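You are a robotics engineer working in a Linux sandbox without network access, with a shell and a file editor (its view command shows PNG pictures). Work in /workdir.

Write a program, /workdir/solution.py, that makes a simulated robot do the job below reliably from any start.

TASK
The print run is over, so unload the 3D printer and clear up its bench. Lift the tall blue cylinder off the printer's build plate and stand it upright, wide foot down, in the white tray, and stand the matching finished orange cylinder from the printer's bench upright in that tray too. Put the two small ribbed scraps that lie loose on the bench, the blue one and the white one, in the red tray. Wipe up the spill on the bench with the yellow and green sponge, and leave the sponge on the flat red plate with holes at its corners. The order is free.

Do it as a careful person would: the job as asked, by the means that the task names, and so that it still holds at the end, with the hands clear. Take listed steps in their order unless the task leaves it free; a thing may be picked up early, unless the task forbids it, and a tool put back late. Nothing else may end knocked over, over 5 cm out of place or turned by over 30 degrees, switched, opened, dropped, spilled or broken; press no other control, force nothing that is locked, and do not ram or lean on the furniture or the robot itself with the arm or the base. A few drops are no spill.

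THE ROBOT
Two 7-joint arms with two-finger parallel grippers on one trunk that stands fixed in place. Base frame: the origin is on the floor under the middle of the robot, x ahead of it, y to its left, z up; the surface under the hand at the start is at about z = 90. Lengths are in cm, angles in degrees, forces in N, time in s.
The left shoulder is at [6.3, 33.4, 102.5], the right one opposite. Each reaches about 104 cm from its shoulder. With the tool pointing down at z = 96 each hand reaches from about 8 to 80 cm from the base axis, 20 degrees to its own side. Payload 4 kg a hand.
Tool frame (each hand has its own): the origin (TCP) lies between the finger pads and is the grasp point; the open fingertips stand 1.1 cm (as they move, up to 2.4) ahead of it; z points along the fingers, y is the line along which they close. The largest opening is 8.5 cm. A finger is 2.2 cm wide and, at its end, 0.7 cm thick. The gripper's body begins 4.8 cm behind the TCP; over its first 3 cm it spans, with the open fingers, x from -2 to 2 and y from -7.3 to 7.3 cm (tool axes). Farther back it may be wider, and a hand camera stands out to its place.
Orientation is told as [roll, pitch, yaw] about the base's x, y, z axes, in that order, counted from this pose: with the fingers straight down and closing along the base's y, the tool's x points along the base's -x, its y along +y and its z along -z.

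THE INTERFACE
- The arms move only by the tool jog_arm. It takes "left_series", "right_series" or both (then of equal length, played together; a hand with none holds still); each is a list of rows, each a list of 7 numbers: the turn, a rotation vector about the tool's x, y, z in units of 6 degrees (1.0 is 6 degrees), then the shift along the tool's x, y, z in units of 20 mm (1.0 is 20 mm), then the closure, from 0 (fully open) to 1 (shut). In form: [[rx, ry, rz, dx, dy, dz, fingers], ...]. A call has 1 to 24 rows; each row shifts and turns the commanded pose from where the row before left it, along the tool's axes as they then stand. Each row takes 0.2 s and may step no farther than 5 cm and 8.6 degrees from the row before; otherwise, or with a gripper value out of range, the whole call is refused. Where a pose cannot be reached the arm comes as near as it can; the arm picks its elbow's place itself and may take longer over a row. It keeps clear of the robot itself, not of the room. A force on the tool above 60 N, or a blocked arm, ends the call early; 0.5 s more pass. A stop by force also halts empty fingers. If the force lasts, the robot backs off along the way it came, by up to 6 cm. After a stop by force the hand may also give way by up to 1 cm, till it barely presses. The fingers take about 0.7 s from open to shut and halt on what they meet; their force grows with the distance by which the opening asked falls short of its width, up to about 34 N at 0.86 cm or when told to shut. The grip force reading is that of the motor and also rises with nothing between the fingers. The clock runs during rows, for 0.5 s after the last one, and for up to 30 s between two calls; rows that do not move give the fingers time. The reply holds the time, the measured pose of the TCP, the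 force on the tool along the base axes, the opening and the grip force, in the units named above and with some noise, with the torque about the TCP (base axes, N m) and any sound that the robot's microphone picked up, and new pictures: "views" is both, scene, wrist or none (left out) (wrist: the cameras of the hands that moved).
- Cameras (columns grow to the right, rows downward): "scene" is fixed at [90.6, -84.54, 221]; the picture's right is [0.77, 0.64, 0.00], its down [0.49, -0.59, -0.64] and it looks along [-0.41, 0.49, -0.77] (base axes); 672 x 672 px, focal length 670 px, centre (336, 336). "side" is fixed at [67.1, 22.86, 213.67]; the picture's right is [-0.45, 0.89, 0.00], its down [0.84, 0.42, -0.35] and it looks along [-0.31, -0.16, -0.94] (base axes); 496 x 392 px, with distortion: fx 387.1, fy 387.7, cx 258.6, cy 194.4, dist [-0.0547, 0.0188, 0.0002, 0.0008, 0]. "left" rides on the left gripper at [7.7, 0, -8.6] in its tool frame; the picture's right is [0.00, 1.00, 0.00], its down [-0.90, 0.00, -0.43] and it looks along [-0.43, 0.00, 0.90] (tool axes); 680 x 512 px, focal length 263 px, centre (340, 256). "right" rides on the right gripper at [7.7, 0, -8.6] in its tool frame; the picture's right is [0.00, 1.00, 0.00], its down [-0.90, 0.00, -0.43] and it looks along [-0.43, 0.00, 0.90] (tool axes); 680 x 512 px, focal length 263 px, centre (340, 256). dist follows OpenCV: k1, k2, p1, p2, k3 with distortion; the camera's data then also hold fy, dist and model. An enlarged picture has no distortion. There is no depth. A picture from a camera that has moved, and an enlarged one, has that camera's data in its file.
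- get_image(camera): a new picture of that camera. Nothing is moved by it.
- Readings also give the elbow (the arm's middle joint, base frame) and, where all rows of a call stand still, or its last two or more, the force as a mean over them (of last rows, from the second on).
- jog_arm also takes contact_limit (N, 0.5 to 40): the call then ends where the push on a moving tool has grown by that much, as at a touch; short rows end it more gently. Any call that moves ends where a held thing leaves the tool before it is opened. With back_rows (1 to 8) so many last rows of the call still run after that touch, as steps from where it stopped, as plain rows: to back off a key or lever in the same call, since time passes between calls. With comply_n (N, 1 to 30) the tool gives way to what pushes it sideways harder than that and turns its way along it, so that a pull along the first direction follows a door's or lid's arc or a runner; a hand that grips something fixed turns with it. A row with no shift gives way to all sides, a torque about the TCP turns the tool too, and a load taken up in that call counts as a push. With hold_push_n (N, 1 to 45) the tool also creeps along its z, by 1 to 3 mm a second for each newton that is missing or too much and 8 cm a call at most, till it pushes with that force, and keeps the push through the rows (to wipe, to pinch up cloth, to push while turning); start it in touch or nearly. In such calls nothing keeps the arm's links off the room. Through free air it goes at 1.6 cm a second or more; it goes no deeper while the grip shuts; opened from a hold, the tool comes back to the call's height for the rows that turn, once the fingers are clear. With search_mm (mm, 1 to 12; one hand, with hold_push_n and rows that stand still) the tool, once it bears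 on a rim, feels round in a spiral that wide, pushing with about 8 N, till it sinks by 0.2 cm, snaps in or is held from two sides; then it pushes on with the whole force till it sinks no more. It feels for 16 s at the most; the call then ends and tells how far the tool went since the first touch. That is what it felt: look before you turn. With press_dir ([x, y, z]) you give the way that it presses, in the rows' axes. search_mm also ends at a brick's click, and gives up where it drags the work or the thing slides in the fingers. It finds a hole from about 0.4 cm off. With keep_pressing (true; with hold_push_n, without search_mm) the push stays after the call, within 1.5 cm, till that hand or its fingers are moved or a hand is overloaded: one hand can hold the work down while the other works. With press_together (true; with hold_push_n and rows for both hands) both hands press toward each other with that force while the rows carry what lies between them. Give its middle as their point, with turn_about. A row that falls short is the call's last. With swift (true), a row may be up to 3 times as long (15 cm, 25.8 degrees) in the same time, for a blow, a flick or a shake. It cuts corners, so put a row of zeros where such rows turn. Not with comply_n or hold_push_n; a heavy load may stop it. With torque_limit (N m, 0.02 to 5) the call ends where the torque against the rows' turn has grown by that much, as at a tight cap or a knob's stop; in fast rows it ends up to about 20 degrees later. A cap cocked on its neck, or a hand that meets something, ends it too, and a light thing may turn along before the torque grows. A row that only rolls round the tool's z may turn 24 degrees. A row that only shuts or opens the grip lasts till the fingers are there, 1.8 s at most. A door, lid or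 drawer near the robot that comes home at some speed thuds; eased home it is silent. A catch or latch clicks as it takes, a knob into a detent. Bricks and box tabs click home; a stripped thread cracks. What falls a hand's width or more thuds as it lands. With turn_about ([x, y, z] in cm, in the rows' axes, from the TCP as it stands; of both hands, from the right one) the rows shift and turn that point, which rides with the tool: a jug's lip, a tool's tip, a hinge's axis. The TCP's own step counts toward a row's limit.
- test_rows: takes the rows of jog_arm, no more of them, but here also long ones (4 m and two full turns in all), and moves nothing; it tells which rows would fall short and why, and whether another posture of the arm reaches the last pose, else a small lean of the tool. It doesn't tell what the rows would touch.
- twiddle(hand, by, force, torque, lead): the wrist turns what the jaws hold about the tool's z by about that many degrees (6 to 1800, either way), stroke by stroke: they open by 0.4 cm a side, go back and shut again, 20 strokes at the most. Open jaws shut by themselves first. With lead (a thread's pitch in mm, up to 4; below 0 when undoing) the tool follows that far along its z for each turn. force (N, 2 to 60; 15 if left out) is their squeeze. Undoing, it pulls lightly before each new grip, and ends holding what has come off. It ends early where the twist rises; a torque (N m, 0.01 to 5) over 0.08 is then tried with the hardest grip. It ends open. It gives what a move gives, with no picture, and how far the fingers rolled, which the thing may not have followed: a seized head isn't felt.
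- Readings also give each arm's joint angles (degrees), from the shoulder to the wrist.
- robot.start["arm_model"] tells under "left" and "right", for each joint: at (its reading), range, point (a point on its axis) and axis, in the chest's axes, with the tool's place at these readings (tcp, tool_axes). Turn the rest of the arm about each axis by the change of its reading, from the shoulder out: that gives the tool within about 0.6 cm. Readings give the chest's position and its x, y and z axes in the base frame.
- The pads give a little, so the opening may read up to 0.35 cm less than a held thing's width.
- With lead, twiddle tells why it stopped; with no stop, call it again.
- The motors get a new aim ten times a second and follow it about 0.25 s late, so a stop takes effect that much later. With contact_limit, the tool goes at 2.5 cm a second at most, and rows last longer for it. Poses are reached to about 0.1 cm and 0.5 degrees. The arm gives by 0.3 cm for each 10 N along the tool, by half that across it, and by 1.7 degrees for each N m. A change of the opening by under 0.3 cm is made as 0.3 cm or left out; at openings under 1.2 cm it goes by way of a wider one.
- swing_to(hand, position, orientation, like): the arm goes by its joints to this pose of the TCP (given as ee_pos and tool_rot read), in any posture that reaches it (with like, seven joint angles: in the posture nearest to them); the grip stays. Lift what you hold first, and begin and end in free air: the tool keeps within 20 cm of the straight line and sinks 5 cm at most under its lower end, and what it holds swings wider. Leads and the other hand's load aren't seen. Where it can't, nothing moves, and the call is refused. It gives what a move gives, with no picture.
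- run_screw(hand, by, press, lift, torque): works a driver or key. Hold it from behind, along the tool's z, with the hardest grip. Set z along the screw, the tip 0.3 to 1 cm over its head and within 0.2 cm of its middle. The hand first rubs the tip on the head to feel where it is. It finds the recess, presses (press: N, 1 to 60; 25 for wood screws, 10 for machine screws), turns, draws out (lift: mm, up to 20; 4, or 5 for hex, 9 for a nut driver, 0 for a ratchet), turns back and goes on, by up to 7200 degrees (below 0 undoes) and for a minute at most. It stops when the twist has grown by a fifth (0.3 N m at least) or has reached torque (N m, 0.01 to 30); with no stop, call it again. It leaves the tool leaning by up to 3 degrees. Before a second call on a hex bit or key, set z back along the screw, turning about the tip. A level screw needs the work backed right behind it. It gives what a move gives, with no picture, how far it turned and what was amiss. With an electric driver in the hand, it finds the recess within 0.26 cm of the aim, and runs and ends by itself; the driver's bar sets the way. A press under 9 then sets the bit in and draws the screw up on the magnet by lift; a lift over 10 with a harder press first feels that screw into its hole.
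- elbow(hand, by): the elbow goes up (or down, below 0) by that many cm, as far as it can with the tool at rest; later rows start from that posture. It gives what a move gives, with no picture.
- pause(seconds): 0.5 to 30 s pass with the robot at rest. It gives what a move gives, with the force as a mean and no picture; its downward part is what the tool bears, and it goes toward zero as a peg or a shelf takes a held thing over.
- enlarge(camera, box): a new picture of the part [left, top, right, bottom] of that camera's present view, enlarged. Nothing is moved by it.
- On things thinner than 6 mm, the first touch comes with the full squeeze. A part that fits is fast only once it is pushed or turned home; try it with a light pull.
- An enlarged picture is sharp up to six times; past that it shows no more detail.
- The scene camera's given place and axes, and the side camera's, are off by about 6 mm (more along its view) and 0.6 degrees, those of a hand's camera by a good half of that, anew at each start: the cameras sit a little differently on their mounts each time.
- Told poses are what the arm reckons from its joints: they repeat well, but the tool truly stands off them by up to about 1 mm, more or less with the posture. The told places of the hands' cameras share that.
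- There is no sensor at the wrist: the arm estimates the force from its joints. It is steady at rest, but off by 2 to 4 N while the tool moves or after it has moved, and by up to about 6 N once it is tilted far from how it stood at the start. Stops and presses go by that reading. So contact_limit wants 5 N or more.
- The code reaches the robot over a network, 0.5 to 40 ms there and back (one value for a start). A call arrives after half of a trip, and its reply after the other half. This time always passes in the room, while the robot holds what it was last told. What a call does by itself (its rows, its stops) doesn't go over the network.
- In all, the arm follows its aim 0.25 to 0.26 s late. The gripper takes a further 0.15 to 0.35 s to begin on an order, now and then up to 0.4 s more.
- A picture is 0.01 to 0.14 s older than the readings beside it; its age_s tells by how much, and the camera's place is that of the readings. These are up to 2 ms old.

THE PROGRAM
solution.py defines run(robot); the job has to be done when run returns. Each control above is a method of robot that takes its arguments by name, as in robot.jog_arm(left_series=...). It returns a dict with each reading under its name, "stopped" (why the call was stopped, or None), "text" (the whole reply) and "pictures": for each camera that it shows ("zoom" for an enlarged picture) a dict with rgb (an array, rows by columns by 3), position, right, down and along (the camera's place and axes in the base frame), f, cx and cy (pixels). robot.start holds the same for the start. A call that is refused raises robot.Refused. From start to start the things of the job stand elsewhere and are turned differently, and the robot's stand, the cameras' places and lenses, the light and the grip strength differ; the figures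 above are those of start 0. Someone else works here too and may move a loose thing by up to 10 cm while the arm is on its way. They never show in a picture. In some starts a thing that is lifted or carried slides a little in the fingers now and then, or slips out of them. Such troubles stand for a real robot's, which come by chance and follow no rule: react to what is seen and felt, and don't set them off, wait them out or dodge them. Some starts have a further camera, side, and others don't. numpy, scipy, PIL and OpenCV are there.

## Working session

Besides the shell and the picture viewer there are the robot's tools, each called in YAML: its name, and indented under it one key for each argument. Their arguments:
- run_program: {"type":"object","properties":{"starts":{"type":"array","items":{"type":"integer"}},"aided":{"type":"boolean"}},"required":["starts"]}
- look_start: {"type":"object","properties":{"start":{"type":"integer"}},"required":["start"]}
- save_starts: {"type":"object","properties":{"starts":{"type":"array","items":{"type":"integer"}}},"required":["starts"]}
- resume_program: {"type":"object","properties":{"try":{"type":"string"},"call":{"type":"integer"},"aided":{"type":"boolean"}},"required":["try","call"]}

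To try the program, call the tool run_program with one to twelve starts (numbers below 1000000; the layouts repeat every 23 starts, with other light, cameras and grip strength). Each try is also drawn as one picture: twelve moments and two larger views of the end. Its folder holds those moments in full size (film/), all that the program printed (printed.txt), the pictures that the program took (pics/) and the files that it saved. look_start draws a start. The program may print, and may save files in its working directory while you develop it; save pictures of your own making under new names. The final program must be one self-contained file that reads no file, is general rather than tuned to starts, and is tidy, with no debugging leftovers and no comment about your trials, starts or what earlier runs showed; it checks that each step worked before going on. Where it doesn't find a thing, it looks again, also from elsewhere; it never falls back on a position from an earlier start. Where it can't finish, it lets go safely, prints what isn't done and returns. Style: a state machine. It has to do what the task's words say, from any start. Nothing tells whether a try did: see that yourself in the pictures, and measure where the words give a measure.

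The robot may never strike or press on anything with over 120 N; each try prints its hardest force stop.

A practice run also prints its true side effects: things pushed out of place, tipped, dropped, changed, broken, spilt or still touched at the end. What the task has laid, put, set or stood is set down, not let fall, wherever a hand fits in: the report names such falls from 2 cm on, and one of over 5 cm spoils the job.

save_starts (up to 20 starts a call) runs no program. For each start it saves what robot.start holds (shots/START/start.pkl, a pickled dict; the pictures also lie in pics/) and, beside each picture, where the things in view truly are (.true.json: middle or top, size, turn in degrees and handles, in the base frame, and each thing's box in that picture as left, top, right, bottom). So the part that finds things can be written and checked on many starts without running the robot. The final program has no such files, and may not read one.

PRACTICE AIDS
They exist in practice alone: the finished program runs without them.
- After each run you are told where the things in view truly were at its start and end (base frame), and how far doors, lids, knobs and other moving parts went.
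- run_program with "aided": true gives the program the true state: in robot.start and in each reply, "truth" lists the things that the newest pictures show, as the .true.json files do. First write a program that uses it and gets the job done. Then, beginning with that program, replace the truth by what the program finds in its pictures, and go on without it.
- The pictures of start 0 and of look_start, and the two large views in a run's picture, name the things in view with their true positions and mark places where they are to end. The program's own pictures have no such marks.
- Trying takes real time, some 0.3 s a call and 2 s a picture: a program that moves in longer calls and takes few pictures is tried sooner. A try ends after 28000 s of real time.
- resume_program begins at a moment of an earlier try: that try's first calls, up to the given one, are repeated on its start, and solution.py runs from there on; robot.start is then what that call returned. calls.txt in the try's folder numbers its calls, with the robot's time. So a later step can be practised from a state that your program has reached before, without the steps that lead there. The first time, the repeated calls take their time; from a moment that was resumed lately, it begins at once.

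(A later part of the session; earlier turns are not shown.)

```bash
cd /workdir && cat src/4_arm.py
```

```text
# ---------------------------------------------------------------------------- the arms

UPPER_ARM, FOREARM, WRIST_TO_TCP = 42.08, 31.43, 30.95
BENCH_TOP = Block(np.array([60.0, 0.0]), 0, (50, 200), 0, BENCH)
MAST = Block(np.zeros(2), 0, (0, 0), 0, 200, 6)


@dataclass(eq=False)
class Plan:
    """A pose for the tool, the straight way in to it, and the opening of the fingers there."""
    pose: Pose
    way_in: np.ndarray
    opening: float
    cost: float

    @property
    def hover(self):
        return self.pose.shifted(-self.way_in)

    def resembles(self, other):
        near = np.linalg.norm(self.pose.origin - other.pose.origin) < 3.5
        return near and angle_between(self.pose.axes, other.pose.axes) < 25


def pinched(thing, tool):
    """The thing in the tool's frame as closing fingers leave it: square to the pads and midway between them."""
    pose = tool.inverse() @ thing.pose
    up = pose.axes[:, 2]
    pose = Pose(np.zeros(3), Rotation.from_rotvec(np.cross(up, unit(up * (1, 0, 1)))).as_matrix()) @ pose
    return Thing(thing.name, pose.shifted(pose.origin * (0, -1, 0)))


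def ways_between(start, end, passable):
    """Passable chains of stances: first the plain ones that rise over things, then ones found by search."""
    top = max(start[2], end[2])
    lifts = sorted(itertools.product((0, 3, 6, 10, 15, 21), (0, 7, -7, 14, -14)), key=lambda p: p[0] + abs(p[1]) / 3)
    plain = [[]] + [[np.array([stance[0] - back, stance[1], top + rise, *stance[3:]]) for stance in (start, end)]
                    for rise, back in lifts]
    chains = ([start, *vias, end] for vias in plain)
    yield from itertools.islice((chain for chain in chains if passable(*chain)), 2)
    dice = np.random.default_rng(0)
    while (chain := search_way(start, end, passable, dice)) is not None:
        short = [chain[0]]
        while len(chain) > 1:
            skip = next(i for i in range(len(chain) - 1, 0, -1) if i == 1 or passable(chain[0], chain[i]))
            chain = chain[skip:]
            short.append(chain[0])
        yield short


def search_way(start, end, passable, dice):
    """Grow a tree of passable steps from either end till the two can be joined."""
    weights = np.array([1, 1, 1, 0.25, 0.35, 0.35])
    trees = [[[start]], [[end]]]

    def nearest(tree, stance):
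        return min(tree, key=lambda branch: np.linalg.norm((branch[-1] - stance) * weights))
    for turn in range(400):
        target = start + dice.uniform(-0.1, 1.1, 6) * (end - start)
        target += dice.normal((0, 0, 6, 0, 0, 0), (10, 10, 6, 35, 18, 18))
        branch = nearest(trees[turn % 2], target)
        step = (target - branch[-1]) * min(1, dice.uniform(4, 20) / np.linalg.norm((target - branch[-1]) * weights))
        if passable(branch[-1], branch[-1] + step):
            branch = branch + [branch[-1] + step]
            trees[turn % 2].append(branch)
            other = nearest(trees[1 - turn % 2], branch[-1])
            if passable(branch[-1], other[-1]):
                return (branch + other[::-1])[::-1 if turn % 2 else 1]
    return None


class Arm:
    """One arm: its readings, its moves and its camera."""

    def __init__(self, robot, hand):
        self.robot, self.hand, self.side = robot, hand, SIDE[hand]
        self.shoulder = np.add(robot.start["chest position"], robot.start["arm_model"][hand]["point"][1])
        self.closure = 0.0
        self.held = None
        self.way_out, self.failures = [], []
        self.mount = None
        self.read(robot.start)

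    def read(self, reply):
        turn = Rotation.from_euler("xyz", reply[self.hand + "_tool_rot"], degrees=True)
        self.tool = Pose(np.array(reply[self.hand + "_ee_pos"], float), turn.as_matrix() @ FINGERS_DOWN)
        self.width = reply[self.hand + "_width"]
        self.joints = reply[self.hand + "_joint angles"]
        self.elbow = np.array(reply[self.hand + "_elbow"], float)

    def settle(self):
        self.read(self.robot.pause(seconds=0.5))

    def look(self):
        picture = self.robot.get_image(camera=self.hand)["pictures"][self.hand]
        return View(picture, self.tool, self.width, self.mount)

    def load(self):
        """The held thing where it is now."""
        return Thing(self.held.name, self.tool @ self.held.pose)

    def take_load(self, thing):
        self.held = Thing(thing.name, self.tool.inverse() @ thing.pose)

    def cloud(self, opening=None):
        hand = hand_cloud(round(self.width if opening is None else opening, 1))
        return hand if self.held is None else np.vstack([hand, self.held.skin()])

    def blocks(self):
        """The arm as an obstacle for the other one."""
        joints = [self.shoulder - 15 * UP, self.elbow, self.wrist(self.tool), self.tool.outward((0, 0, -5))]
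        beads = np.vstack([np.linspace(a, b, 5) for a, b in zip(joints, joints[1:])])
        return [Block(bead, 0, (0, 0), bead[2] - 9, bead[2] + 9, 9) for bead in beads]

    # -- postures

    @staticmethod
    def wrist(pose):
        return pose.outward((0, 0, -WRIST_TO_TCP))

    def highest_elbow(self, pose):
        reach = self.wrist(pose) - self.shoulder
        span = np.linalg.norm(reach)
        along = min((UPPER_ARM ** 2 - FOREARM ** 2 + span ** 2) / (2 * span), UPPER_ARM)
        upward = unit(UP * span ** 2 - reach[2] * reach)
        return self.shoulder + along * reach / span + np.sqrt(UPPER_ARM ** 2 - along ** 2) * upward

    def slack(self, pose):
        """By how many degrees the joints keep off their limits in this pose, with the elbow up."""
        wrist = self.wrist(pose)
        reach = wrist - self.shoulder
        span = np.linalg.norm(reach)
        off_trunk = max(wrist[0] - 7, self.side * wrist[1] - 45)
        stretch = 6 * min(span - 27, UPPER_ARM + FOREARM - 1.5 - span, off_trunk)
        if stretch < -6:
            return stretch
        normal = heading(bearing(reach) + 90)
        forearm = unit(wrist - self.highest_elbow(pose))
        hinge = unit(np.cross(forearm, pose.axes[:, 2]))
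        bend, roll, twist = np.degrees(np.arccos(np.clip(
            [forearm @ pose.axes[:, 2], hinge @ normal, -hinge @ pose.axes[:, 1]], -1, 1)))
        return min(stretch, 2 * (115 - bend), bend - 15, 168 - roll, 168 - twist)

    def stance(self, pose):
        """A pose as [x, y, z, twist, lean x, lean y]. The twist counts from where the last joint runs out."""
        pointing = pose.axes[:, 2]
        lean = np.degrees(np.arccos(np.clip(-pointing[2], -1, 1))) * unit(pointing[:2])
        yaw = bearing(-(tip_over(lean).T @ pose.axes)[:, 0])
        return np.array([*pose.origin, (yaw - bearing(self.wrist(pose) - self.shoulder)) % 360, *lean])

    def present_stance(self):
        stance = self.stance(self.tool)
        stance[3] += 360 * round((180 - self.side * self.joints[6] - stance[3]) / 360)
        return stance

    def pose_of(self, stance):
        wrist = self.wrist(Pose(stance[:3], attitude(0, stance[4:])))
        return Pose(stance[:3], attitude(stance[3] + bearing(wrist - self.shoulder), stance[4:]))

    # -- planning

    def ranked(self, plans, blocks, least, plenty):
        """The plans that the arm can follow with `least` room or more, the best first."""
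        heap = [(plan.cost, number, 0, plan) for number, plan in enumerate(plans)]
        heapq.heapify(heap)
        twist = self.stance(self.tool)[3]
        while heap:
            cost, number, checks, plan = heapq.heappop(heap)
            if checks == 0:
                slack = min(self.slack(plan.pose), self.slack(plan.hover))
                if slack > 0:
                    cost += max(0, 25 - slack) / 25 + self.effort(self.stance(plan.hover)[3] - twist)
                    cost += 3 * sum(plan.resembles(failure) for failure in self.failures)
                    heapq.heappush(heap, (cost, number, 1, plan))
            elif checks == 1:
                room = self.room(plan, blocks, least, plenty)
                if room >= least:
                    heapq.heappush(heap, (cost + 4 * (plenty - room) / plenty, number, 2, plan))
            else:
                yield replace(plan, cost=cost)

    def effort(self, twist):
        """The cost of twisting the hand so far; a level hand would turn its load upside down by it."""
        if self.held is None:
            return abs(twist) / 300
        return abs(twist) / 120 + 20 * (abs(twist) > 100 and self.tool.axes[2, 2] > -0.5)

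    def imagined(self, plan, thing):
        """This arm as it would be after taking the thing by that plan."""
        arm = copy.copy(self)
        arm.tool, arm.held, arm.width = plan.hover, pinched(thing, plan.pose), 3.0
        return arm

    def room(self, plan, blocks, least, plenty):
        cloud = self.cloud(plan.opening)
        points = plan.pose.outward(cloud)
        if points[cloud[:, 2] < -6, 2].min() < BENCH + 0.8:
            return -1
        room = clearance(points, blocks, plenty)
        if room < least:
            return room
        shares = np.linspace(0, 1, 2 + int(np.linalg.norm(plan.way_in) / 1.5))[1:]
        return min(room, clearance(points - shares[:, None, None] * plan.way_in, blocks, plenty).min())

    def sweep(self, start, end):
        """The poses, a row apart, from one stance to another."""
        count = int(max(np.linalg.norm(end[:3] - start[:3]) / 3.3, np.abs(end - start)[3:].max() / 7)) + 1
        while True:
            poses = [self.pose_of(stance) for stance in np.linspace(start, end, count + 1)]
            turn = max(angle_between(a.axes, b.axes) for a, b in zip(poses, poses[1:]))
            if turn < 7.5 or count > 150:
                return poses
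            count = int(count * turn / 7) + 1

    def route(self, goal, blocks, onward=(), least_x=-np.inf, margin=2.5):
        """Poses that lead to the goal clear of everything, with the onward poses then in reach; or None."""
        start, end, cloud = self.present_stance(), self.stance(goal), self.cloud()
        least_x = min(least_x, start[0], end[0])
        blocks = blocks + [BENCH_TOP]
        ends = [(pose.origin, clearance(pose.outward(cloud), blocks, margin)) for pose in (self.tool, goal)]
        if ends[1][1] < -0.5:
            return None
        least_slack = min(0, self.slack(self.tool) - 2)

        def passable(*stances):
            if any(stance[0] < least_x for stance in stances):
                return False
            for poses in (self.sweep(a, b) for a, b in zip(stances, stances[1:])):
                if any(self.slack(pose) < least_slack for pose in poses):
                    return False
                points = np.array([pose.outward(cloud) for pose in poses])
                origins = np.array([pose.origin for pose in poses])
                wanted = np.min([room + 0.15 * np.linalg.norm(origins - origin, axis=1) for origin, room in ends], 0)
                wanted = np.minimum(wanted, margin) - 0.15
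                points = np.concatenate([points, (points[1:] + points[:-1]) / 2])
                if np.any(clearance(points, blocks, margin) < np.r_[wanted, np.minimum(wanted[1:], wanted[:-1]) - 0.1]):
                    return False
            return True

        for stances in itertools.islice(ways_between(start, end, passable), 4):
            poses = [pose for a, b in zip(stances, stances[1:]) for pose in self.sweep(a, b)[1:]]
            if self.reaches(poses, onward):
                return poses
        return None

    def reaches(self, poses, onward):
        picked = [*poses[::-1][::len(poses) // 22 + 1][::-1], *onward]
        try:
            reply = self.robot.test_rows(**{self.hand + "_series": self.rows(picked)})
        except self.robot.Refused:
            return True
        return "fall short" not in reply["text"]

    # -- moving

    def rows(self, poses):
        return [[*map(float, turn_between(a.axes, b.axes) / 6), *map(float, a.inward(b.origin) / 2), self.closure]
                for a, b in zip([self.tool, *poses], poses)]

    def jog(self, rows, **options):
        """Play the rows; gives the reason if they were stopped."""
        try:
            reply = self.robot.jog_arm(**{self.hand + "_series": rows}, **options)
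        except self.robot.Refused as refusal:
            raise Setback(f"the move was refused: {refusal}") from refusal
        self.read(reply)
        return reply["stopped"]

    def follow(self, poses, **options):
        for first in range(0, len(poses), 24):
            part = poses[first:first + 24]
            stopped = self.jog(self.rows(part), **options)
            if stopped:
                return stopped
            if np.linalg.norm(self.tool.origin - part[-1].origin) > 1.0 \
                    or angle_between(self.tool.axes, part[-1].axes) > 3:
                return "the arm fell short"
        return None

    def line(self, goal, step):
        shift, turn = goal.origin - self.tool.origin, turn_between(self.tool.axes, goal.axes)
        count = int(max(np.linalg.norm(shift) / step, np.linalg.norm(turn) / 5)) + 1
        return [Pose(self.tool.origin + share * shift,
                     self.tool.axes @ Rotation.from_rotvec(share * turn, degrees=True).as_matrix())
                for share in np.arange(1, count + 1) / count]

    def move(self, poses, **options):
        stopped = self.follow(poses, **options)
        if stopped:
            raise Setback(stopped)

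    def travel(self, poses):
        """Move through free air with the elbow kept up; a level hand lets it sag soonest."""
        count = 8 if min(self.wrist(pose)[2] for pose in poses) < 118 else 24
        for first in range(0, len(poses), count):
            self.raise_elbow()
            self.move(poses[first:first + count])
        self.raise_elbow()

    @property
    def sag(self):
        return float(self.highest_elbow(self.tool)[2] - self.elbow[2])

    def raise_elbow(self):
        if self.sag > 4:
            with suppress(self.robot.Refused):
                self.read(self.robot.elbow(hand=self.hand, by=min(self.sag, 20)))
        if self.sag > 15 and self.elbow[2] < BENCH + 20:
            raise Setback("the elbow hangs too low to go on")

    @property
    def twisted(self):
        """Whether the shoulder's first and third joints have wound up against each other."""
        return not -65 < self.joints[0] + self.joints[2] < 112

    @property
    def regular(self):
        """Whether the upper arm leans toward the hand, and the wrist is bent the usual way."""
        return self.joints[1] > 0 and abs(self.joints[2]) < 60 and self.joints[5] > 20

    def threshold(self, pose):
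        """A pose with the fingers down from which the hand gets to this level one by hardly more than tipping up."""
        outward = heading(bearing(self.wrist(pose) - self.shoulder))
        x, y, _ = self.shoulder + 38 * outward
        return self.pose_of(np.array([x, y, 122, np.clip(self.stance(pose)[3], 25, 335), 0, 0]))

    def untwist(self, ahead=0):
        """With the fingers down, swing to the plain posture, the first joint so many degrees ahead inward."""
        reach = self.wrist(self.tool) - self.shoulder
        tilt = 90 - np.degrees(np.arcsin((self.highest_elbow(self.tool) - self.shoulder)[2] / UPPER_ARM))
        like = [ahead - self.side * bearing(reach), float(tilt), ahead, self.joints[3], 0,
                180 - float(tilt) - self.joints[3], self.side * (180 - float(self.present_stance()[3]))]
        turn = Rotation.from_matrix(self.tool.axes @ FINGERS_DOWN).as_euler("xyz", degrees=True)
        with suppress(self.robot.Refused):
            self.read(self.robot.swing_to(hand=self.hand, position=self.tool.origin.tolist(),
                                          orientation=turn.tolist(), like=like))

    def slide(self, goal, step=1.5, **options):
        self.move(self.line(goal, step), **options)

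    def feel(self, goal, step, force):
        """Move gently toward the goal till something is touched; gives the way that is left."""
        stopped = self.follow(self.line(goal, step), contact_limit=force)
        if stopped and "as much as was asked" not in stopped:
            raise Setback(stopped)
        return float(np.linalg.norm(goal.origin - self.tool.origin))

    def fingers(self, opening, by_way_of=()):
        closures = np.clip(1 - np.array([*by_way_of, opening, opening]) / FULLY_OPEN, 0, 1).tolist()
        if abs(closures[-1] - self.closure) > 0.01:
            self.closure = closures[-1]
            self.jog([[0.0] * 6 + [closure] for closure in closures])

    def back_out(self):
        """Leave a tight place by the way that was noted on going in."""
        while self.way_out:
            self.slide(self.way_out[0])
            self.way_out.pop(0)
```

```bash
cd /workdir && cat src/6_job.py
```

```text
# ---------------------------------------------------------------------------- the job

CHORES = {WHITE_SCRAP: RED_TRAY, BLUE_SCRAP: RED_TRAY, SPONGE: PLATE,
          BLUE_CYLINDER: WHITE_TRAY, ORANGE_CYLINDER: WHITE_TRAY}
MOST_TRIES, MOST_WIPES, MOST_INSPECTIONS = 9, 6, 3
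LOOK_FROM = {WHITE_TRAY: 38, RED_TRAY: 32, PLATE: 31, SPONGE: 29, SPILL: 31, BLUE_SCRAP: 28, WHITE_SCRAP: 28,
             BLUE_CYLINDER: 32, ORANGE_CYLINDER: 32}
WIDTH_HELD = {SPONGE: (4.0, 6.5), **dict.fromkeys(CYLINDERS, (2.6, 3.5)), **dict.fromkeys(SCRAPS, (0.4, 3.4))}
UNKNOWN_ROOM = [Block(np.array([100.0, 0.0]), 0, (48, 200), 0, 200), Block(np.array([60.0, 0.0]), 0, (45, 200), 0, 106)]


class State(Enum):
    SURVEY = auto()
    CHOOSE = auto()
    FIND = auto()
    REACH = auto()
    DRAW_OUT = auto()
    GRIP = auto()
    WIPE = auto()
    CARRY = auto()
    SET_DOWN = auto()
    CHECK = auto()
    RECOVER = auto()
    GIVE_UP = auto()
    INSPECT = auto()
    FINISH = auto()
    END = auto()


class Job:
    """The state machine: each state is the method of its name, and gives the next state."""

    def __init__(self, robot):
        self.arms = [Arm(robot, hand) for hand in ("right", "left")]
        self.first_views = {arm: View(robot.start["pictures"][arm.hand], arm.tool, arm.width)
                            for arm in self.arms if arm.hand in robot.start["pictures"]}
        self.bench = Bench()
        self.arm, self.name, self.plan = self.arms[0], None, None
        self.done, self.slipped, self.tries = set(), set(), Counter()
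        self.wiped = False

    def run(self):
        state = State.SURVEY
        while state is not State.END:
            try:
                state = getattr(self, state.name.lower())()
            except TROUBLES as trouble:
                print(f"{state.name.lower()} ({self.name}): {trouble}")
                state = State.END if state is State.FINISH else State.RECOVER
        self.report()

    # -- states

    def survey(self):
        """Look over the bench with both hands, find the printer, then the rest."""
        self.tries[State.SURVEY] += 1
        inner_first = sorted(self.arms, key=lambda arm: arm.side * arm.tool.origin[1])
        views = [view for arm in inner_first for view in self.look_around(arm)]
        if not self.find_the_printer(views):
            raise Setback("the printer is nowhere to be seen")
        for name in (RED_TRAY, SPONGE, PLATE, WHITE_TRAY, *CYLINDERS, SPILL, *SCRAPS):
            self.bench.locate(name, views)
        for view in views:
            self.bench.note_ground(view)
        return State.CHOOSE

    def choose(self):
        """Take the chores in turn; one that keeps failing waits till the others have been tried."""
        waiting = [name for name in CHORES if name not in self.done and self.tries[name] < MOST_TRIES]
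        if not waiting:
            return State.INSPECT
        self.name = min(waiting, key=lambda name: self.tries[name] // 3)
        return State.FIND

    def find(self):
        """Look closely at where the thing is to go, and then at the thing."""
        needs_wiping = self.name == SPONGE and not self.wiped and self.tries[SPILL] == 0
        if needs_wiping and not self.sight(SPILL):
            self.tries[SPILL] = MOST_WIPES
        for name in (CHORES[self.name], self.name):
            if not self.sight(name):
                self.tries[self.name] += 2
                raise Setback(f"the {name} is nowhere to be seen")
        fell_there = self.name in self.slipped and self.tries[self.name] < 4
        if self.in_place(self.name) and not self.wants_wiping() and not fell_there:
            self.done.add(self.name)
            return State.CHOOSE
        return State.REACH

    def reach(self):
        """Choose the arm and the grasp, and bring the hand to the start of its way in."""
        thing = self.bench.things[self.name]
        blocks = self.bench.blocks(self.name) + [MAST]
        may_be_drawn = self.name in SCRAPS and thing.pose.origin[2] == BENCH and self.tries[State.DRAW_OUT] < 3
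        least, plenty = (0.1, 0.8) if self.name in SCRAPS or self.in_printer(thing) else (0.25, 1.5)
        grasps = list(self.grasps(thing))
        options = []
        for arm in self.arms:
            for plan in distinct_plans(arm.ranked(grasps, blocks, least + 0.2 * may_be_drawn, plenty), 3):
                cost = plan.cost + self.outlook(arm.imagined(plan, thing)) + self.stretch(arm, thing.middle) / 25
                options.append((cost, arm, plan))
        for _, arm, plan in sorted(options, key=lambda option: option[0]):
            self.take_turn(arm)
            arm.fingers(plan.opening)
            if self.reach_level(arm, plan) if self.in_printer(thing) else self.approach(arm, plan):
                return State.GRIP
        if may_be_drawn:
            return State.DRAW_OUT
        raise Setback("there is no clear way to grasp it")

    def draw_out(self):
        """Slide a scrap that lies too tight for a grasp into the open, under the shut fingertips."""
        self.tries[State.DRAW_OUT] += 1
        scrap, blocks = self.bench.things[self.name], self.bench.blocks(self.name) + [MAST]
        ways, least = self.bench.ways_into_the_open(scrap)[:3], 0.35 - 0.2 * self.tries[State.DRAW_OUT]
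        for way, arm in itertools.product(ways, sorted(self.arms, key=lambda arm: self.stretch(arm, scrap.middle))):
            for plan in itertools.islice(arm.ranked(scrap_presses(scrap, way), blocks, least, 0.8), 8):
                stroke = Plan(plan.pose, -way, 0.0, 0.0)
                if arm.slack(stroke.hover) > 0 and arm.room(stroke, blocks, least, 1) >= least:
                    self.take_turn(arm)
                    arm.fingers(0)
                    if self.approach(arm, plan):
                        self.drag(arm, plan, way)
                        scrap.pose = scrap.pose.shifted(way)
                        return State.FIND
        raise Setback("there is no clear way to grasp it or to draw it out")

    def grip(self):
        """Go in, watching that the thing is still there, close the fingers and lift."""
        arm, plan = self.arm, self.plan
        thing = self.bench.things[self.name]
        arm.way_out = [plan.hover]
        self.follow_thing(thing)
        if self.name in CYLINDERS:
            arm.slide(plan.pose.shifted(-6.2 * unit(plan.way_in)), contact_limit=10)
            self.follow_thing(thing)
        arm.slide(plan.pose.shifted(-1.5 * unit(plan.way_in)), contact_limit=8)
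        if arm.feel(plan.pose, 0.3, 7) > 0.35:
            raise Setback("the hand met something on its way in")
        gently = np.arange(plan.opening - 0.7, 1.3, -0.7) if self.name in SCRAPS else ()
        arm.fingers(SPONGE_SQUEEZED if self.name == SPONGE else 0, by_way_of=gently)
        arm.held = pinched(self.bench.things.pop(self.name), arm.tool)
        if not self.width_fits(arm):
            raise Setback(f"the fingers closed to {arm.width} cm")
        arm.way_out = self.way_up(arm, plan, thing)
        arm.back_out()
        if not self.holds(arm):
            raise Setback("it is not in the hand")
        return State.WIPE if self.wants_wiping() else State.CARRY

    def wipe(self):
        """Rub the sponge over what is left of the spill, then look whether it is gone."""
        arm, spill = self.arm, self.bench.things[SPILL]
        self.tries[SPILL] += 1
        stain = points_within(grown_outline(spill.outline, 0.7), 0.7)
        for start, end in wiping_lanes(arm, stain, self.obstacles(arm)):
            self.stroke(arm, start, end)
        view = self.look_at([arm], spill.outline, max(22, 3 * np.ptp(spill.outline, axis=0).max()))
        if view is None:
            raise Setback("there is no place to see the spill from")
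        self.wiped = self.is_clean(view)
        return State.WIPE if self.wants_wiping() else State.CARRY

    def carry(self):
        """Bring the thing over its place, and see that this place has not moved meanwhile."""
        arm, goal = self.arm, self.bench.things[CHORES[self.name]]
        giving_up = self.tries[self.name] >= MOST_TRIES
        if not any(self.bring_to(arm, self.ways_down(arm, only_resting)) for only_resting in (giving_up, True)):
            raise Setback("there is no clear place to set it down")
        view = self.look(arm)
        if goal.depth_in(arm.load().middle) < 0 or view.sees(goal.skin()).mean() < 0.5:
            return State.SET_DOWN
        seen = self.bench.locate(goal.name, [view])
        if seen is None and not self.sight(goal.name, [arm]):
            raise Setback(f"the {goal.name} is nowhere to be seen")
        if seen is None or moved(goal, seen) > 1.2:
            self.tries[self.name] += 0.5
            return State.CARRY
        return State.SET_DOWN

    def set_down(self):
        """Lower the thing till it bears on what is below, let go and rise clear of it."""
        arm, plan = self.arm, self.plan
        arm.way_out = [plan.hover]
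        load = Thing(self.name, plan.pose @ arm.held.pose)
        floor = self.bench.floor_at(load.middle, self.name)
        rest = plan.pose if self.name in SCRAPS else plan.pose.shifted((floor - load.skin()[:, 2].min()) * UP)
        overshoot = 0.0 if self.name in SCRAPS else 1.5
        left = arm.feel(rest.shifted(1.2 * UP), 1.0, 7)
        early = left + 1.2 if left > 0.3 else arm.feel(rest.shifted(-overshoot * UP), 0.12, 5.5) - overshoot
        if early > 1.1:
            raise Setback(f"it met something {early:.1f} cm above its place")
        self.let_go(arm, plan.opening)
        self.slipped.discard(self.name)
        return State.CHECK

    def check(self):
        """Look at what was set down."""
        if self.sight(self.name) and self.in_place(self.name) and not self.wants_wiping():
            self.done.add(self.name)
        else:
            self.tries[self.name] += 1
        return State.CHOOSE

    def recover(self):
        """After a setback: see whether the hand still holds the thing, and get back into the open."""
        for arm in self.arms:
            arm.settle()
        if self.name is None:
            return State.SURVEY if self.tries[State.SURVEY] < 3 else State.FINISH
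        arm = self.arm
        self.tries[self.name] += 1
        if self.plan is not None:
            arm.failures.append(self.plan)
        if self.tries[self.name] > MOST_TRIES + 3:
            return State.FINISH if arm.held is None else State.GIVE_UP
        if arm.held is not None and not self.holds(arm):
            self.bench.note_drop(arm.load())
            arm.held = None
            self.slipped.add(self.name)
            arm.fingers(CYLINDER_LET_GO if self.name in CYLINDERS else max(arm.width, 0.5))
            if self.name in CYLINDERS and arm.tool.axes[2, 2] < -0.9:
                arm.way_out = [self.above(arm, self.bench.things[self.name])]
        way_out, arm.way_out = arm.way_out, []
        for pose in way_out:
            arm.slide(pose)
        if arm.held is None:
            return State.CHOOSE
        return State.WIPE if self.wants_wiping() else State.CARRY

    def give_up(self):
        """Lower a thing that can't be brought anywhere till it bears, and let go of it there."""
        arm = self.arm
        with suppress(Setback):
            arm.feel(arm.tool.shifted((BENCH - 1.5 - arm.load().skin()[:, 2].min()) * UP), 0.3, 6)
        self.let_go(arm, min(arm.width + 2.5, FULLY_OPEN))
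        return State.CHOOSE

    def inspect(self):
        """See that everything is still where it was put, and reopen any chore that does not hold."""
        self.tries[State.INSPECT] += 1
        before = set(self.done)
        for goal in (WHITE_TRAY, RED_TRAY, PLATE):
            names = [name for name in before if CHORES[name] == goal]
            view = self.look_closely(goal, self.arms) if names else None
            for name in names:
                found = view is not None and self.bench.locate(name, [view]) is not None
                if not (found and self.in_place(name)):
                    self.done.discard(name)
        for spill in self.bench.known(SPILL) if self.wiped else ():
            view = self.look_at(self.arms, spill.outline, LOOK_FROM[SPILL])
            if view is not None and not self.is_clean(view):
                self.wiped = False
                self.done.discard(SPONGE)
        again = self.done != before and self.tries[State.INSPECT] < MOST_INSPECTIONS
        return State.CHOOSE if again else State.FINISH

    def finish(self):
        """Take both hands clear."""
        for arm in (self.arm, self.other(self.arm)):
            self.park(arm)
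        return State.END

    def report(self):
        missing = [f"the {name} is not {'on' if goal == PLATE else 'in'} the {goal}"
                   for name, goal in CHORES.items() if name not in self.done]
        missing += [] if self.wiped else ["the spill is not wiped up"]
        print("Not done: " + "; ".join(missing) + "." if missing else "The job is done.")

    # -- getting about

    def other(self, arm):
        return self.arms[1 - self.arms.index(arm)]

    def obstacles(self, arm):
        room = [] if PRINTER in self.bench.things else UNKNOWN_ROOM
        return self.bench.blocks() + room + self.other(arm).blocks() + [MAST]

    @staticmethod
    def stretch(arm, point):
        return float(np.linalg.norm((point - arm.shoulder)[:2]))

    def go(self, arm, pose, onward=()):
        """Travel to the pose; a load stays over the bench if there is such a way."""
        for least_x in (-np.inf,) if arm.held is None else (self.bench.safe_x, -np.inf):
            poses = arm.route(pose, self.obstacles(arm), onward, least_x)
            if poses is not None:
                arm.travel(poses)
                return True
        return False

    def approach(self, arm, plan, by=None):
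        """Take up the plan and go to the start of its way in, directly or by a straight last stretch."""
        self.plan = plan
        if by is None:
            return self.go(arm, plan.hover, [plan.pose])
        if not self.go(arm, by, [plan.hover, plan.pose]):
            return False
        arm.slide(plan.hover)
        return True

    def reach_level(self, arm, plan):
        """A level hand is only handy in the arm's plain posture, so take that up on the way."""
        if not self.go(arm, arm.threshold(plan.hover)):
            return False
        if not arm.regular or abs(arm.joints[2]) > 25:
            arm.untwist()
        return arm.regular and self.approach(arm, plan) and arm.regular

    def park(self, arm):
        """Take an empty hand out to its own side, where there is room to untwist the arm."""
        if arm.twisted or arm.side * arm.tool.origin[1] < 50 or arm.tool.origin[2] < 120:
            twist = np.clip(arm.present_stance()[3], 35, 325)
            stances = (np.array([x, arm.side * y, 124, twist, 0, 0]) for x, y in ((23, 58), (32, 54)))
            if not any(self.go(arm, arm.pose_of(stance)) for stance in stances):
                raise Setback(f"the {arm.hand} hand cannot get out of the way")
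        if arm.twisted:
            arm.untwist(ahead=42)

    def take_turn(self, arm):
        """Make this the working arm, with the other one out of its way."""
        for idle in self.arms:
            if idle.held is None and (idle is not arm or idle.twisted):
                self.park(idle)
        self.arm = arm

    # -- looking

    def look(self, arm):
        """A picture from the hand; what it holds is measured anew and then left out of account."""
        view = arm.look()
        if arm.held is not None:
            if arm.held.name not in SCRAPS:
                seen = find_in_hand(view, arm.load())
                if seen is not None:
                    arm.take_load(seen)
            view.hide(arm.load())
        return view

    def look_around(self, arm):
        """Pictures of the middle of the bench and of this arm's side; they also calibrate its camera."""
        views = []
        for x, y, yaw in ((35, 14, 0), (33, 45, 45), (30, 58, 85)):
            if self.go(arm, Pose(np.array([x, arm.side * y, 125.0]), attitude(arm.side * yaw))):
                views.append(arm.look())
        if not views:
            raise Setback("the hand cannot get over the bench")
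        arm.mount = mount_error(views + [view for owner, view in self.first_views.items() if owner is arm])
        for view in views:
            view.correct(arm.mount)
        return views

    def find_the_printer(self, views):
        """Find the printer's buttons, looking along the bench if need be, and then look at them closely."""
        found = self.bench.locate(PRINTER, views)
        for y in (-20, -45, -65, 10, 35):
            if found is None:
                view = self.look_at(self.arms, np.array([[62.0, y, PRINT_BUTTON[2]]]), 48, (45, 35, 55))
                found = view and self.bench.locate(PRINTER, [view])
        if found is None:
            return False
        buttons = found.pose.outward(PRINT_BUTTON + lattice([-2], (0, -6), [0]))
        view = self.look_at(self.arms, buttons, 27, (40, 30, 50))
        if view is not None:
            self.bench.locate(PRINTER, [view])
        return True

    def look_at(self, arms, points, distance, pitches=(0, 18, -15, 35), but=None):
        """A view of the points from the nearest of these arms that can get one, or None."""
        sights = self.bench.blocks(but)
        room = self.bench.blocks() + [MAST] + ([] if PRINTER in self.bench.things else UNKNOWN_ROOM)
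        for arm in sorted(arms, key=lambda arm: self.stretch(arm, points.mean(0)) - 14 * (arm is self.arm)):
            plans = arm.ranked(viewpoints(arm, points, distance, sights, pitches), room, 2.0, 3.5)
            for plan in itertools.islice(plans, 4):
                self.take_turn(arm)
                if self.approach(arm, plan):
                    return self.look(arm)
        return None

    def look_closely(self, name, arms):
        """Look at where the thing was last seen; gives the view if it shows the thing."""
        for _ in range(2):
            old = self.bench.things[name]
            if self.in_printer(old):
                view = self.look_at(arms, old.skin()[::7], 44, (62, 55, 70), but=name)
            else:
                view = self.look_at(arms, landmarks(old), LOOK_FROM[name], but=name)
            if view is None:
                return None
            self.bench.note_moves(view, but=[name])
            new = self.bench.locate(name, [view])
            if new is None:
                return None
            self.bench.note_ground(view)
            for tray in self.bench.known(RED_TRAY):
                if name in (RED_TRAY, *SCRAPS) and tray.depth_in(new.middle) > 0:
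                    self.bench.litter = find_litter(view, tray, [new] if name in SCRAPS else [])
            if np.linalg.norm(new.middle - old.middle) < 5:
                break
        return view

    def sight(self, name, arms=None):
        """Get a close look at the thing, searching the bench for it if it is not where it was."""
        arms, printer = arms or self.arms, self.bench.things[PRINTER].pose.origin
        if name == BLUE_CYLINDER and name not in self.bench.things:
            self.bench.things[name] = flat_thing(name, *printer[:2], 0, BUILD_PLATE)
        places = [thing.middle * (1, 1, 0) for thing in self.bench.known(name)]
        if places and self.look_closely(name, arms):
            return True
        grid = [printer + (x, y, 0) for x in (-25, -46) for y in (-12, 12, -38, 38, -64)]
        grid.sort(key=lambda point: np.linalg.norm(point - (places or [printer])[0]))
        for place in [place for place in places if self.bench.in_work_area(place)] + grid:
            view = self.look_at(arms, place + lattice((-2, 2), (-2, 2), [BENCH + 0.5]), 40)
            if view is not None:
                self.bench.note_moves(view, but=[name])
                if self.bench.locate(name, [view]) and self.look_closely(name, arms):
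                    return True
        return False

    def follow_thing(self, thing):
        """Look once more at the thing about to be grasped, and aim at where it is now."""
        arm, plan = self.arm, self.plan
        view, old = self.look(arm), self.bench.things[thing.name]
        blocks = self.bench.blocks(thing.name)
        in_sight = thing.name not in SCRAPS or hidden_share(view.camera.origin, landmarks(old), blocks) < 0.1
        new = self.bench.find(thing.name, [view])
        if new is None and not in_sight:
            return
        if new is None:
            raise Setback("it is no longer there")
        if self.in_printer(new):
            sight = unit((new.middle - view.camera.origin) * (1, 1, 0))
            doubt = 0.4 + 0.003 * np.linalg.norm(new.middle - view.camera.origin) ** 2
            error = np.clip((new.middle - old.middle) @ sight, -doubt, doubt) if doubt > 1.5 else 0
            new = Thing(new.name, new.pose.shifted(-error * sight))
        if moved(old, new) > (1.3 if in_sight and not self.in_printer(new) else 2.0):
            self.bench.things[thing.name] = new
            raise Setback("it has been moved")
        aimed = Plan(plan.pose.shifted(new.middle - old.middle), plan.way_in, plan.opening, plan.cost)
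        if in_sight and arm.room(aimed, blocks, 0, 1) > min(0.3, arm.room(plan, blocks, 0, 1) - 0.05):
            self.bench.things[thing.name], plan.pose = new, aimed.pose

    def is_clean(self, view):
        remains, seen = spill_remains(view, self.bench.things[SPILL])
        return seen > 0.9 and len(remains) < 2

    # -- judging

    def wants_wiping(self):
        return self.name == SPONGE and not self.wiped and self.tries[SPILL] < MOST_WIPES

    @staticmethod
    def in_printer(thing):
        return thing.name in CYLINDERS and thing.upright and thing.pose.origin[2] > BUILD_PLATE - 1

    def in_place(self, name):
        thing, goal = self.bench.things[name], self.bench.things[CHORES[name]]
        if name in CYLINDERS:
            return thing.upright and goal.depth_in(thing.pose.origin) > FOOT_RADIUS + TRAY_WALL - 0.4
        return goal.depth_in(thing.middle) > (3.0 if name == SPONGE else TRAY_WALL + 0.3)

    @staticmethod
    def width_fits(arm):
        low, high = WIDTH_HELD[arm.held.name]
        return low < arm.width < high

    def holds(self, arm):
        """Rigid things show by the opening; the sponge has to be seen between the fingers."""
        arm.settle()
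        if not self.width_fits(arm) or arm.held.name != SPONGE:
            return self.width_fits(arm)
        seen = find_in_hand(arm.look(), arm.load())
        if seen is not None:
            arm.take_load(seen)
        return seen is not None

    # -- handling

    def grasps(self, thing):
        if thing.name in SCRAPS:
            return scrap_grasps(thing)
        if thing.name == SPONGE:
            return sponge_grasps(thing)
        if self.in_printer(thing):
            return printer_grasps(thing, self.bench.things[PRINTER])
        return standing_cylinder_grasps(thing) if thing.upright else fallen_cylinder_grasps(thing)

    def way_up(self, arm, plan, thing):
        """Poses that lift the grasped thing no higher than need be; one at the bench's edge is taken in from there."""
        if self.in_printer(thing):
            return [arm.tool.shifted(0.8 * UP), plan.hover.shifted(0.8 * UP)]
        if thing.name in SCRAPS and self.bench.things[RED_TRAY].depth_in(thing.middle) > 0:
            return [plan.pose.shifted(-0.62 * plan.way_in)]
        lift = 2.6 * UP if thing.name in CYLINDERS and thing.upright else -plan.way_in
        inward = (self.bench.safe_x - thing.middle[0]) * heading(0)
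        low = plan.pose.shifted(inward + 1.5 * UP)
        legs = [Plan(low, way, arm.width, 0.0) for way in (inward, 1.5 * UP - lift)]
        if inward[0] > 2 and len(list(arm.ranked(legs, self.obstacles(arm), 1.0, 1.0))) == len(legs):
            return [legs[0].hover, low, legs[1].hover]
        return [plan.pose.shifted(lift)]

    def set_downs(self, arm):
        """Ways to put the held thing in its place."""
        held, goal = arm.held, self.bench.things[CHORES[self.name]]
        if held.name in SCRAPS:
            spots = lattice(np.arange(-3.6, 3.7, 1.2), np.arange(-2.4, 2.5, 1.2), [TRAY_FLOOR])
            places = [(goal.pose.outward(spot), 0.15 * np.linalg.norm(spot)) for spot in spots]
            return loose_set_downs(held, places, min(arm.width, 3.2) + 1.2)
        if held.name == SPONGE:
            top = goal.pose.outward(SIZE[PLATE][2] * UP)
            places = [(top, goal.yaw + half_turn + askew, abs(askew) / 5)
                      for half_turn in (0, 180) for askew in (0, 10, -10, 20, -20)]
            return upright_set_downs(held, places, 4.0, SPONGE_LET_GO)
        others = [thing for thing in self.bench.known(*CYLINDERS) if thing.name != held.name]
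        return upright_set_downs(held, tray_places(goal, others), 6.5, CYLINDER_LET_GO)

    def resting_places(self, arm):
        """Ways to put the held thing on a bare part of the bench, where it can be grasped anew."""
        goal = self.bench.things[CHORES[self.name]]
        places = [(spot, 10 + (np.linalg.norm(spot - goal.middle) + np.linalg.norm(spot - arm.tool.origin)) / 40)
                  for spot in self.bench.bare_spots(2.5 if self.name in SCRAPS else 5.5)]
        nearest = sorted(places, key=lambda place: place[1])[:20]
        if self.name in SCRAPS:
            return loose_set_downs(arm.held, nearest, arm.width + 1.5)
        opening = SPONGE_LET_GO if self.name == SPONGE else CYLINDER_LET_GO
        turned = [(spot, yaw, cost) for spot, cost in places for yaw in range(0, 360, 12)]
        return itertools.chain(upright_set_downs(arm.held, turned, 5.0, opening),
                               loose_set_downs(arm.held, [(spot, cost + 30) for spot, cost in nearest], opening))

    def ways_down(self, arm, only_resting=False):
        """The ways to put the held thing down, the best first."""
        plans = itertools.chain(self.resting_places(arm), () if only_resting else self.set_downs(arm))
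        blocks = self.bench.blocks(self.name, *[PLATE] * (self.name == SPONGE)) + [MAST]
        return arm.ranked(plans, blocks, *((0.15, 0.8) if self.name in SCRAPS else (0.7, 2.0)))

    def outlook(self, arm):
        """The cost of all that this arm still has to do with what it holds."""
        cost = min((plan.cost for plan in itertools.islice(self.ways_down(arm), 1)), default=50)
        if self.wants_wiping():
            places = [(self.bench.things[SPILL].middle, yaw, 0) for yaw in range(0, 360, 30)]
            cost += 20 * all(arm.slack(plan.pose) < 12 for plan in upright_set_downs(arm.held, places, 0, 0))
        return cost

    def bring_to(self, arm, plans):
        return any(self.approach(arm, plan, entry) for plan in itertools.islice(plans, 5)
                   for entry in (*self.low_entries(arm, plan), None))

    def low_entries(self, arm, plan):
        """Poses beside the tray from which a scrap comes in just over the rim, so that it can't fall far."""
        if self.name not in SCRAPS or np.linalg.norm(plan.hover.origin - arm.tool.origin) < 10:
            return []
        stretches = [Plan(plan.hover, 13 * heading(yaw), arm.width, 0.0) for yaw in range(0, 360, 20)]
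        for stretch in stretches:
            stretch.cost = np.linalg.norm(stretch.hover.origin - arm.tool.origin) / 5
        return [stretch.hover for stretch in itertools.islice(arm.ranked(stretches, self.obstacles(arm), 0.6, 1.0), 3)]

    def let_go(self, arm, opening):
        """Open the fingers and rise till they are above the thing."""
        thing = arm.load()
        arm.held = None
        arm.fingers(opening)
        self.bench.note_drop(thing)
        arm.way_out = [self.above(arm, thing)]
        arm.back_out()

    @staticmethod
    def above(arm, thing):
        """The tool's pose once it has risen till the fingers are clear of the thing."""
        rise = max(thing.skin()[:, 2].max(), BENCH + 3.5) + 3.0 - arm.tool.outward(fingertip(arm.width) * UP)[2]
        return arm.tool.shifted(max(rise, 0) * UP)

    @staticmethod
    def drag(arm, plan, way):
        """Come down on the scrap, draw it that way under a light push, and lift off."""
        arm.way_out = [plan.hover]
        arm.slide(plan.pose.shifted(-1.0 * unit(plan.way_in)), contact_limit=8)
        if arm.feel(plan.pose.shifted(-0.5 * UP), 0.15, 5) > 1.0:
            raise Setback("the hand met something on its way in")
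        arm.follow(arm.line(arm.tool.shifted(way), 0.5), hold_push_n=5)
        arm.way_out = [arm.tool.shifted(-plan.way_in)]
        arm.back_out()

    def stroke(self, arm, start, end):
        """Press the sponge on the bench at one end of a lane, and rub to the other end and back."""
        if not self.go(arm, start.shifted(3.0 * UP)):
            return
        arm.way_out = [arm.tool]
        arm.slide(start.shifted(1.0 * UP), contact_limit=7)
        arm.feel(start.shifted(-0.7 * UP), 0.15, 5)
        for target in (end, start):
            arm.way_out = [Pose(((start.origin + end.origin) / 2) + 3.0 * UP, start.axes)]
            level = target.shifted((arm.tool.origin[2] - target.origin[2]) * UP)
            arm.slide(level, 1.0, hold_push_n=6)
        arm.way_out = [start.shifted(3.0 * UP)]
        arm.back_out()


def run(robot):
    Job(robot).run()
```

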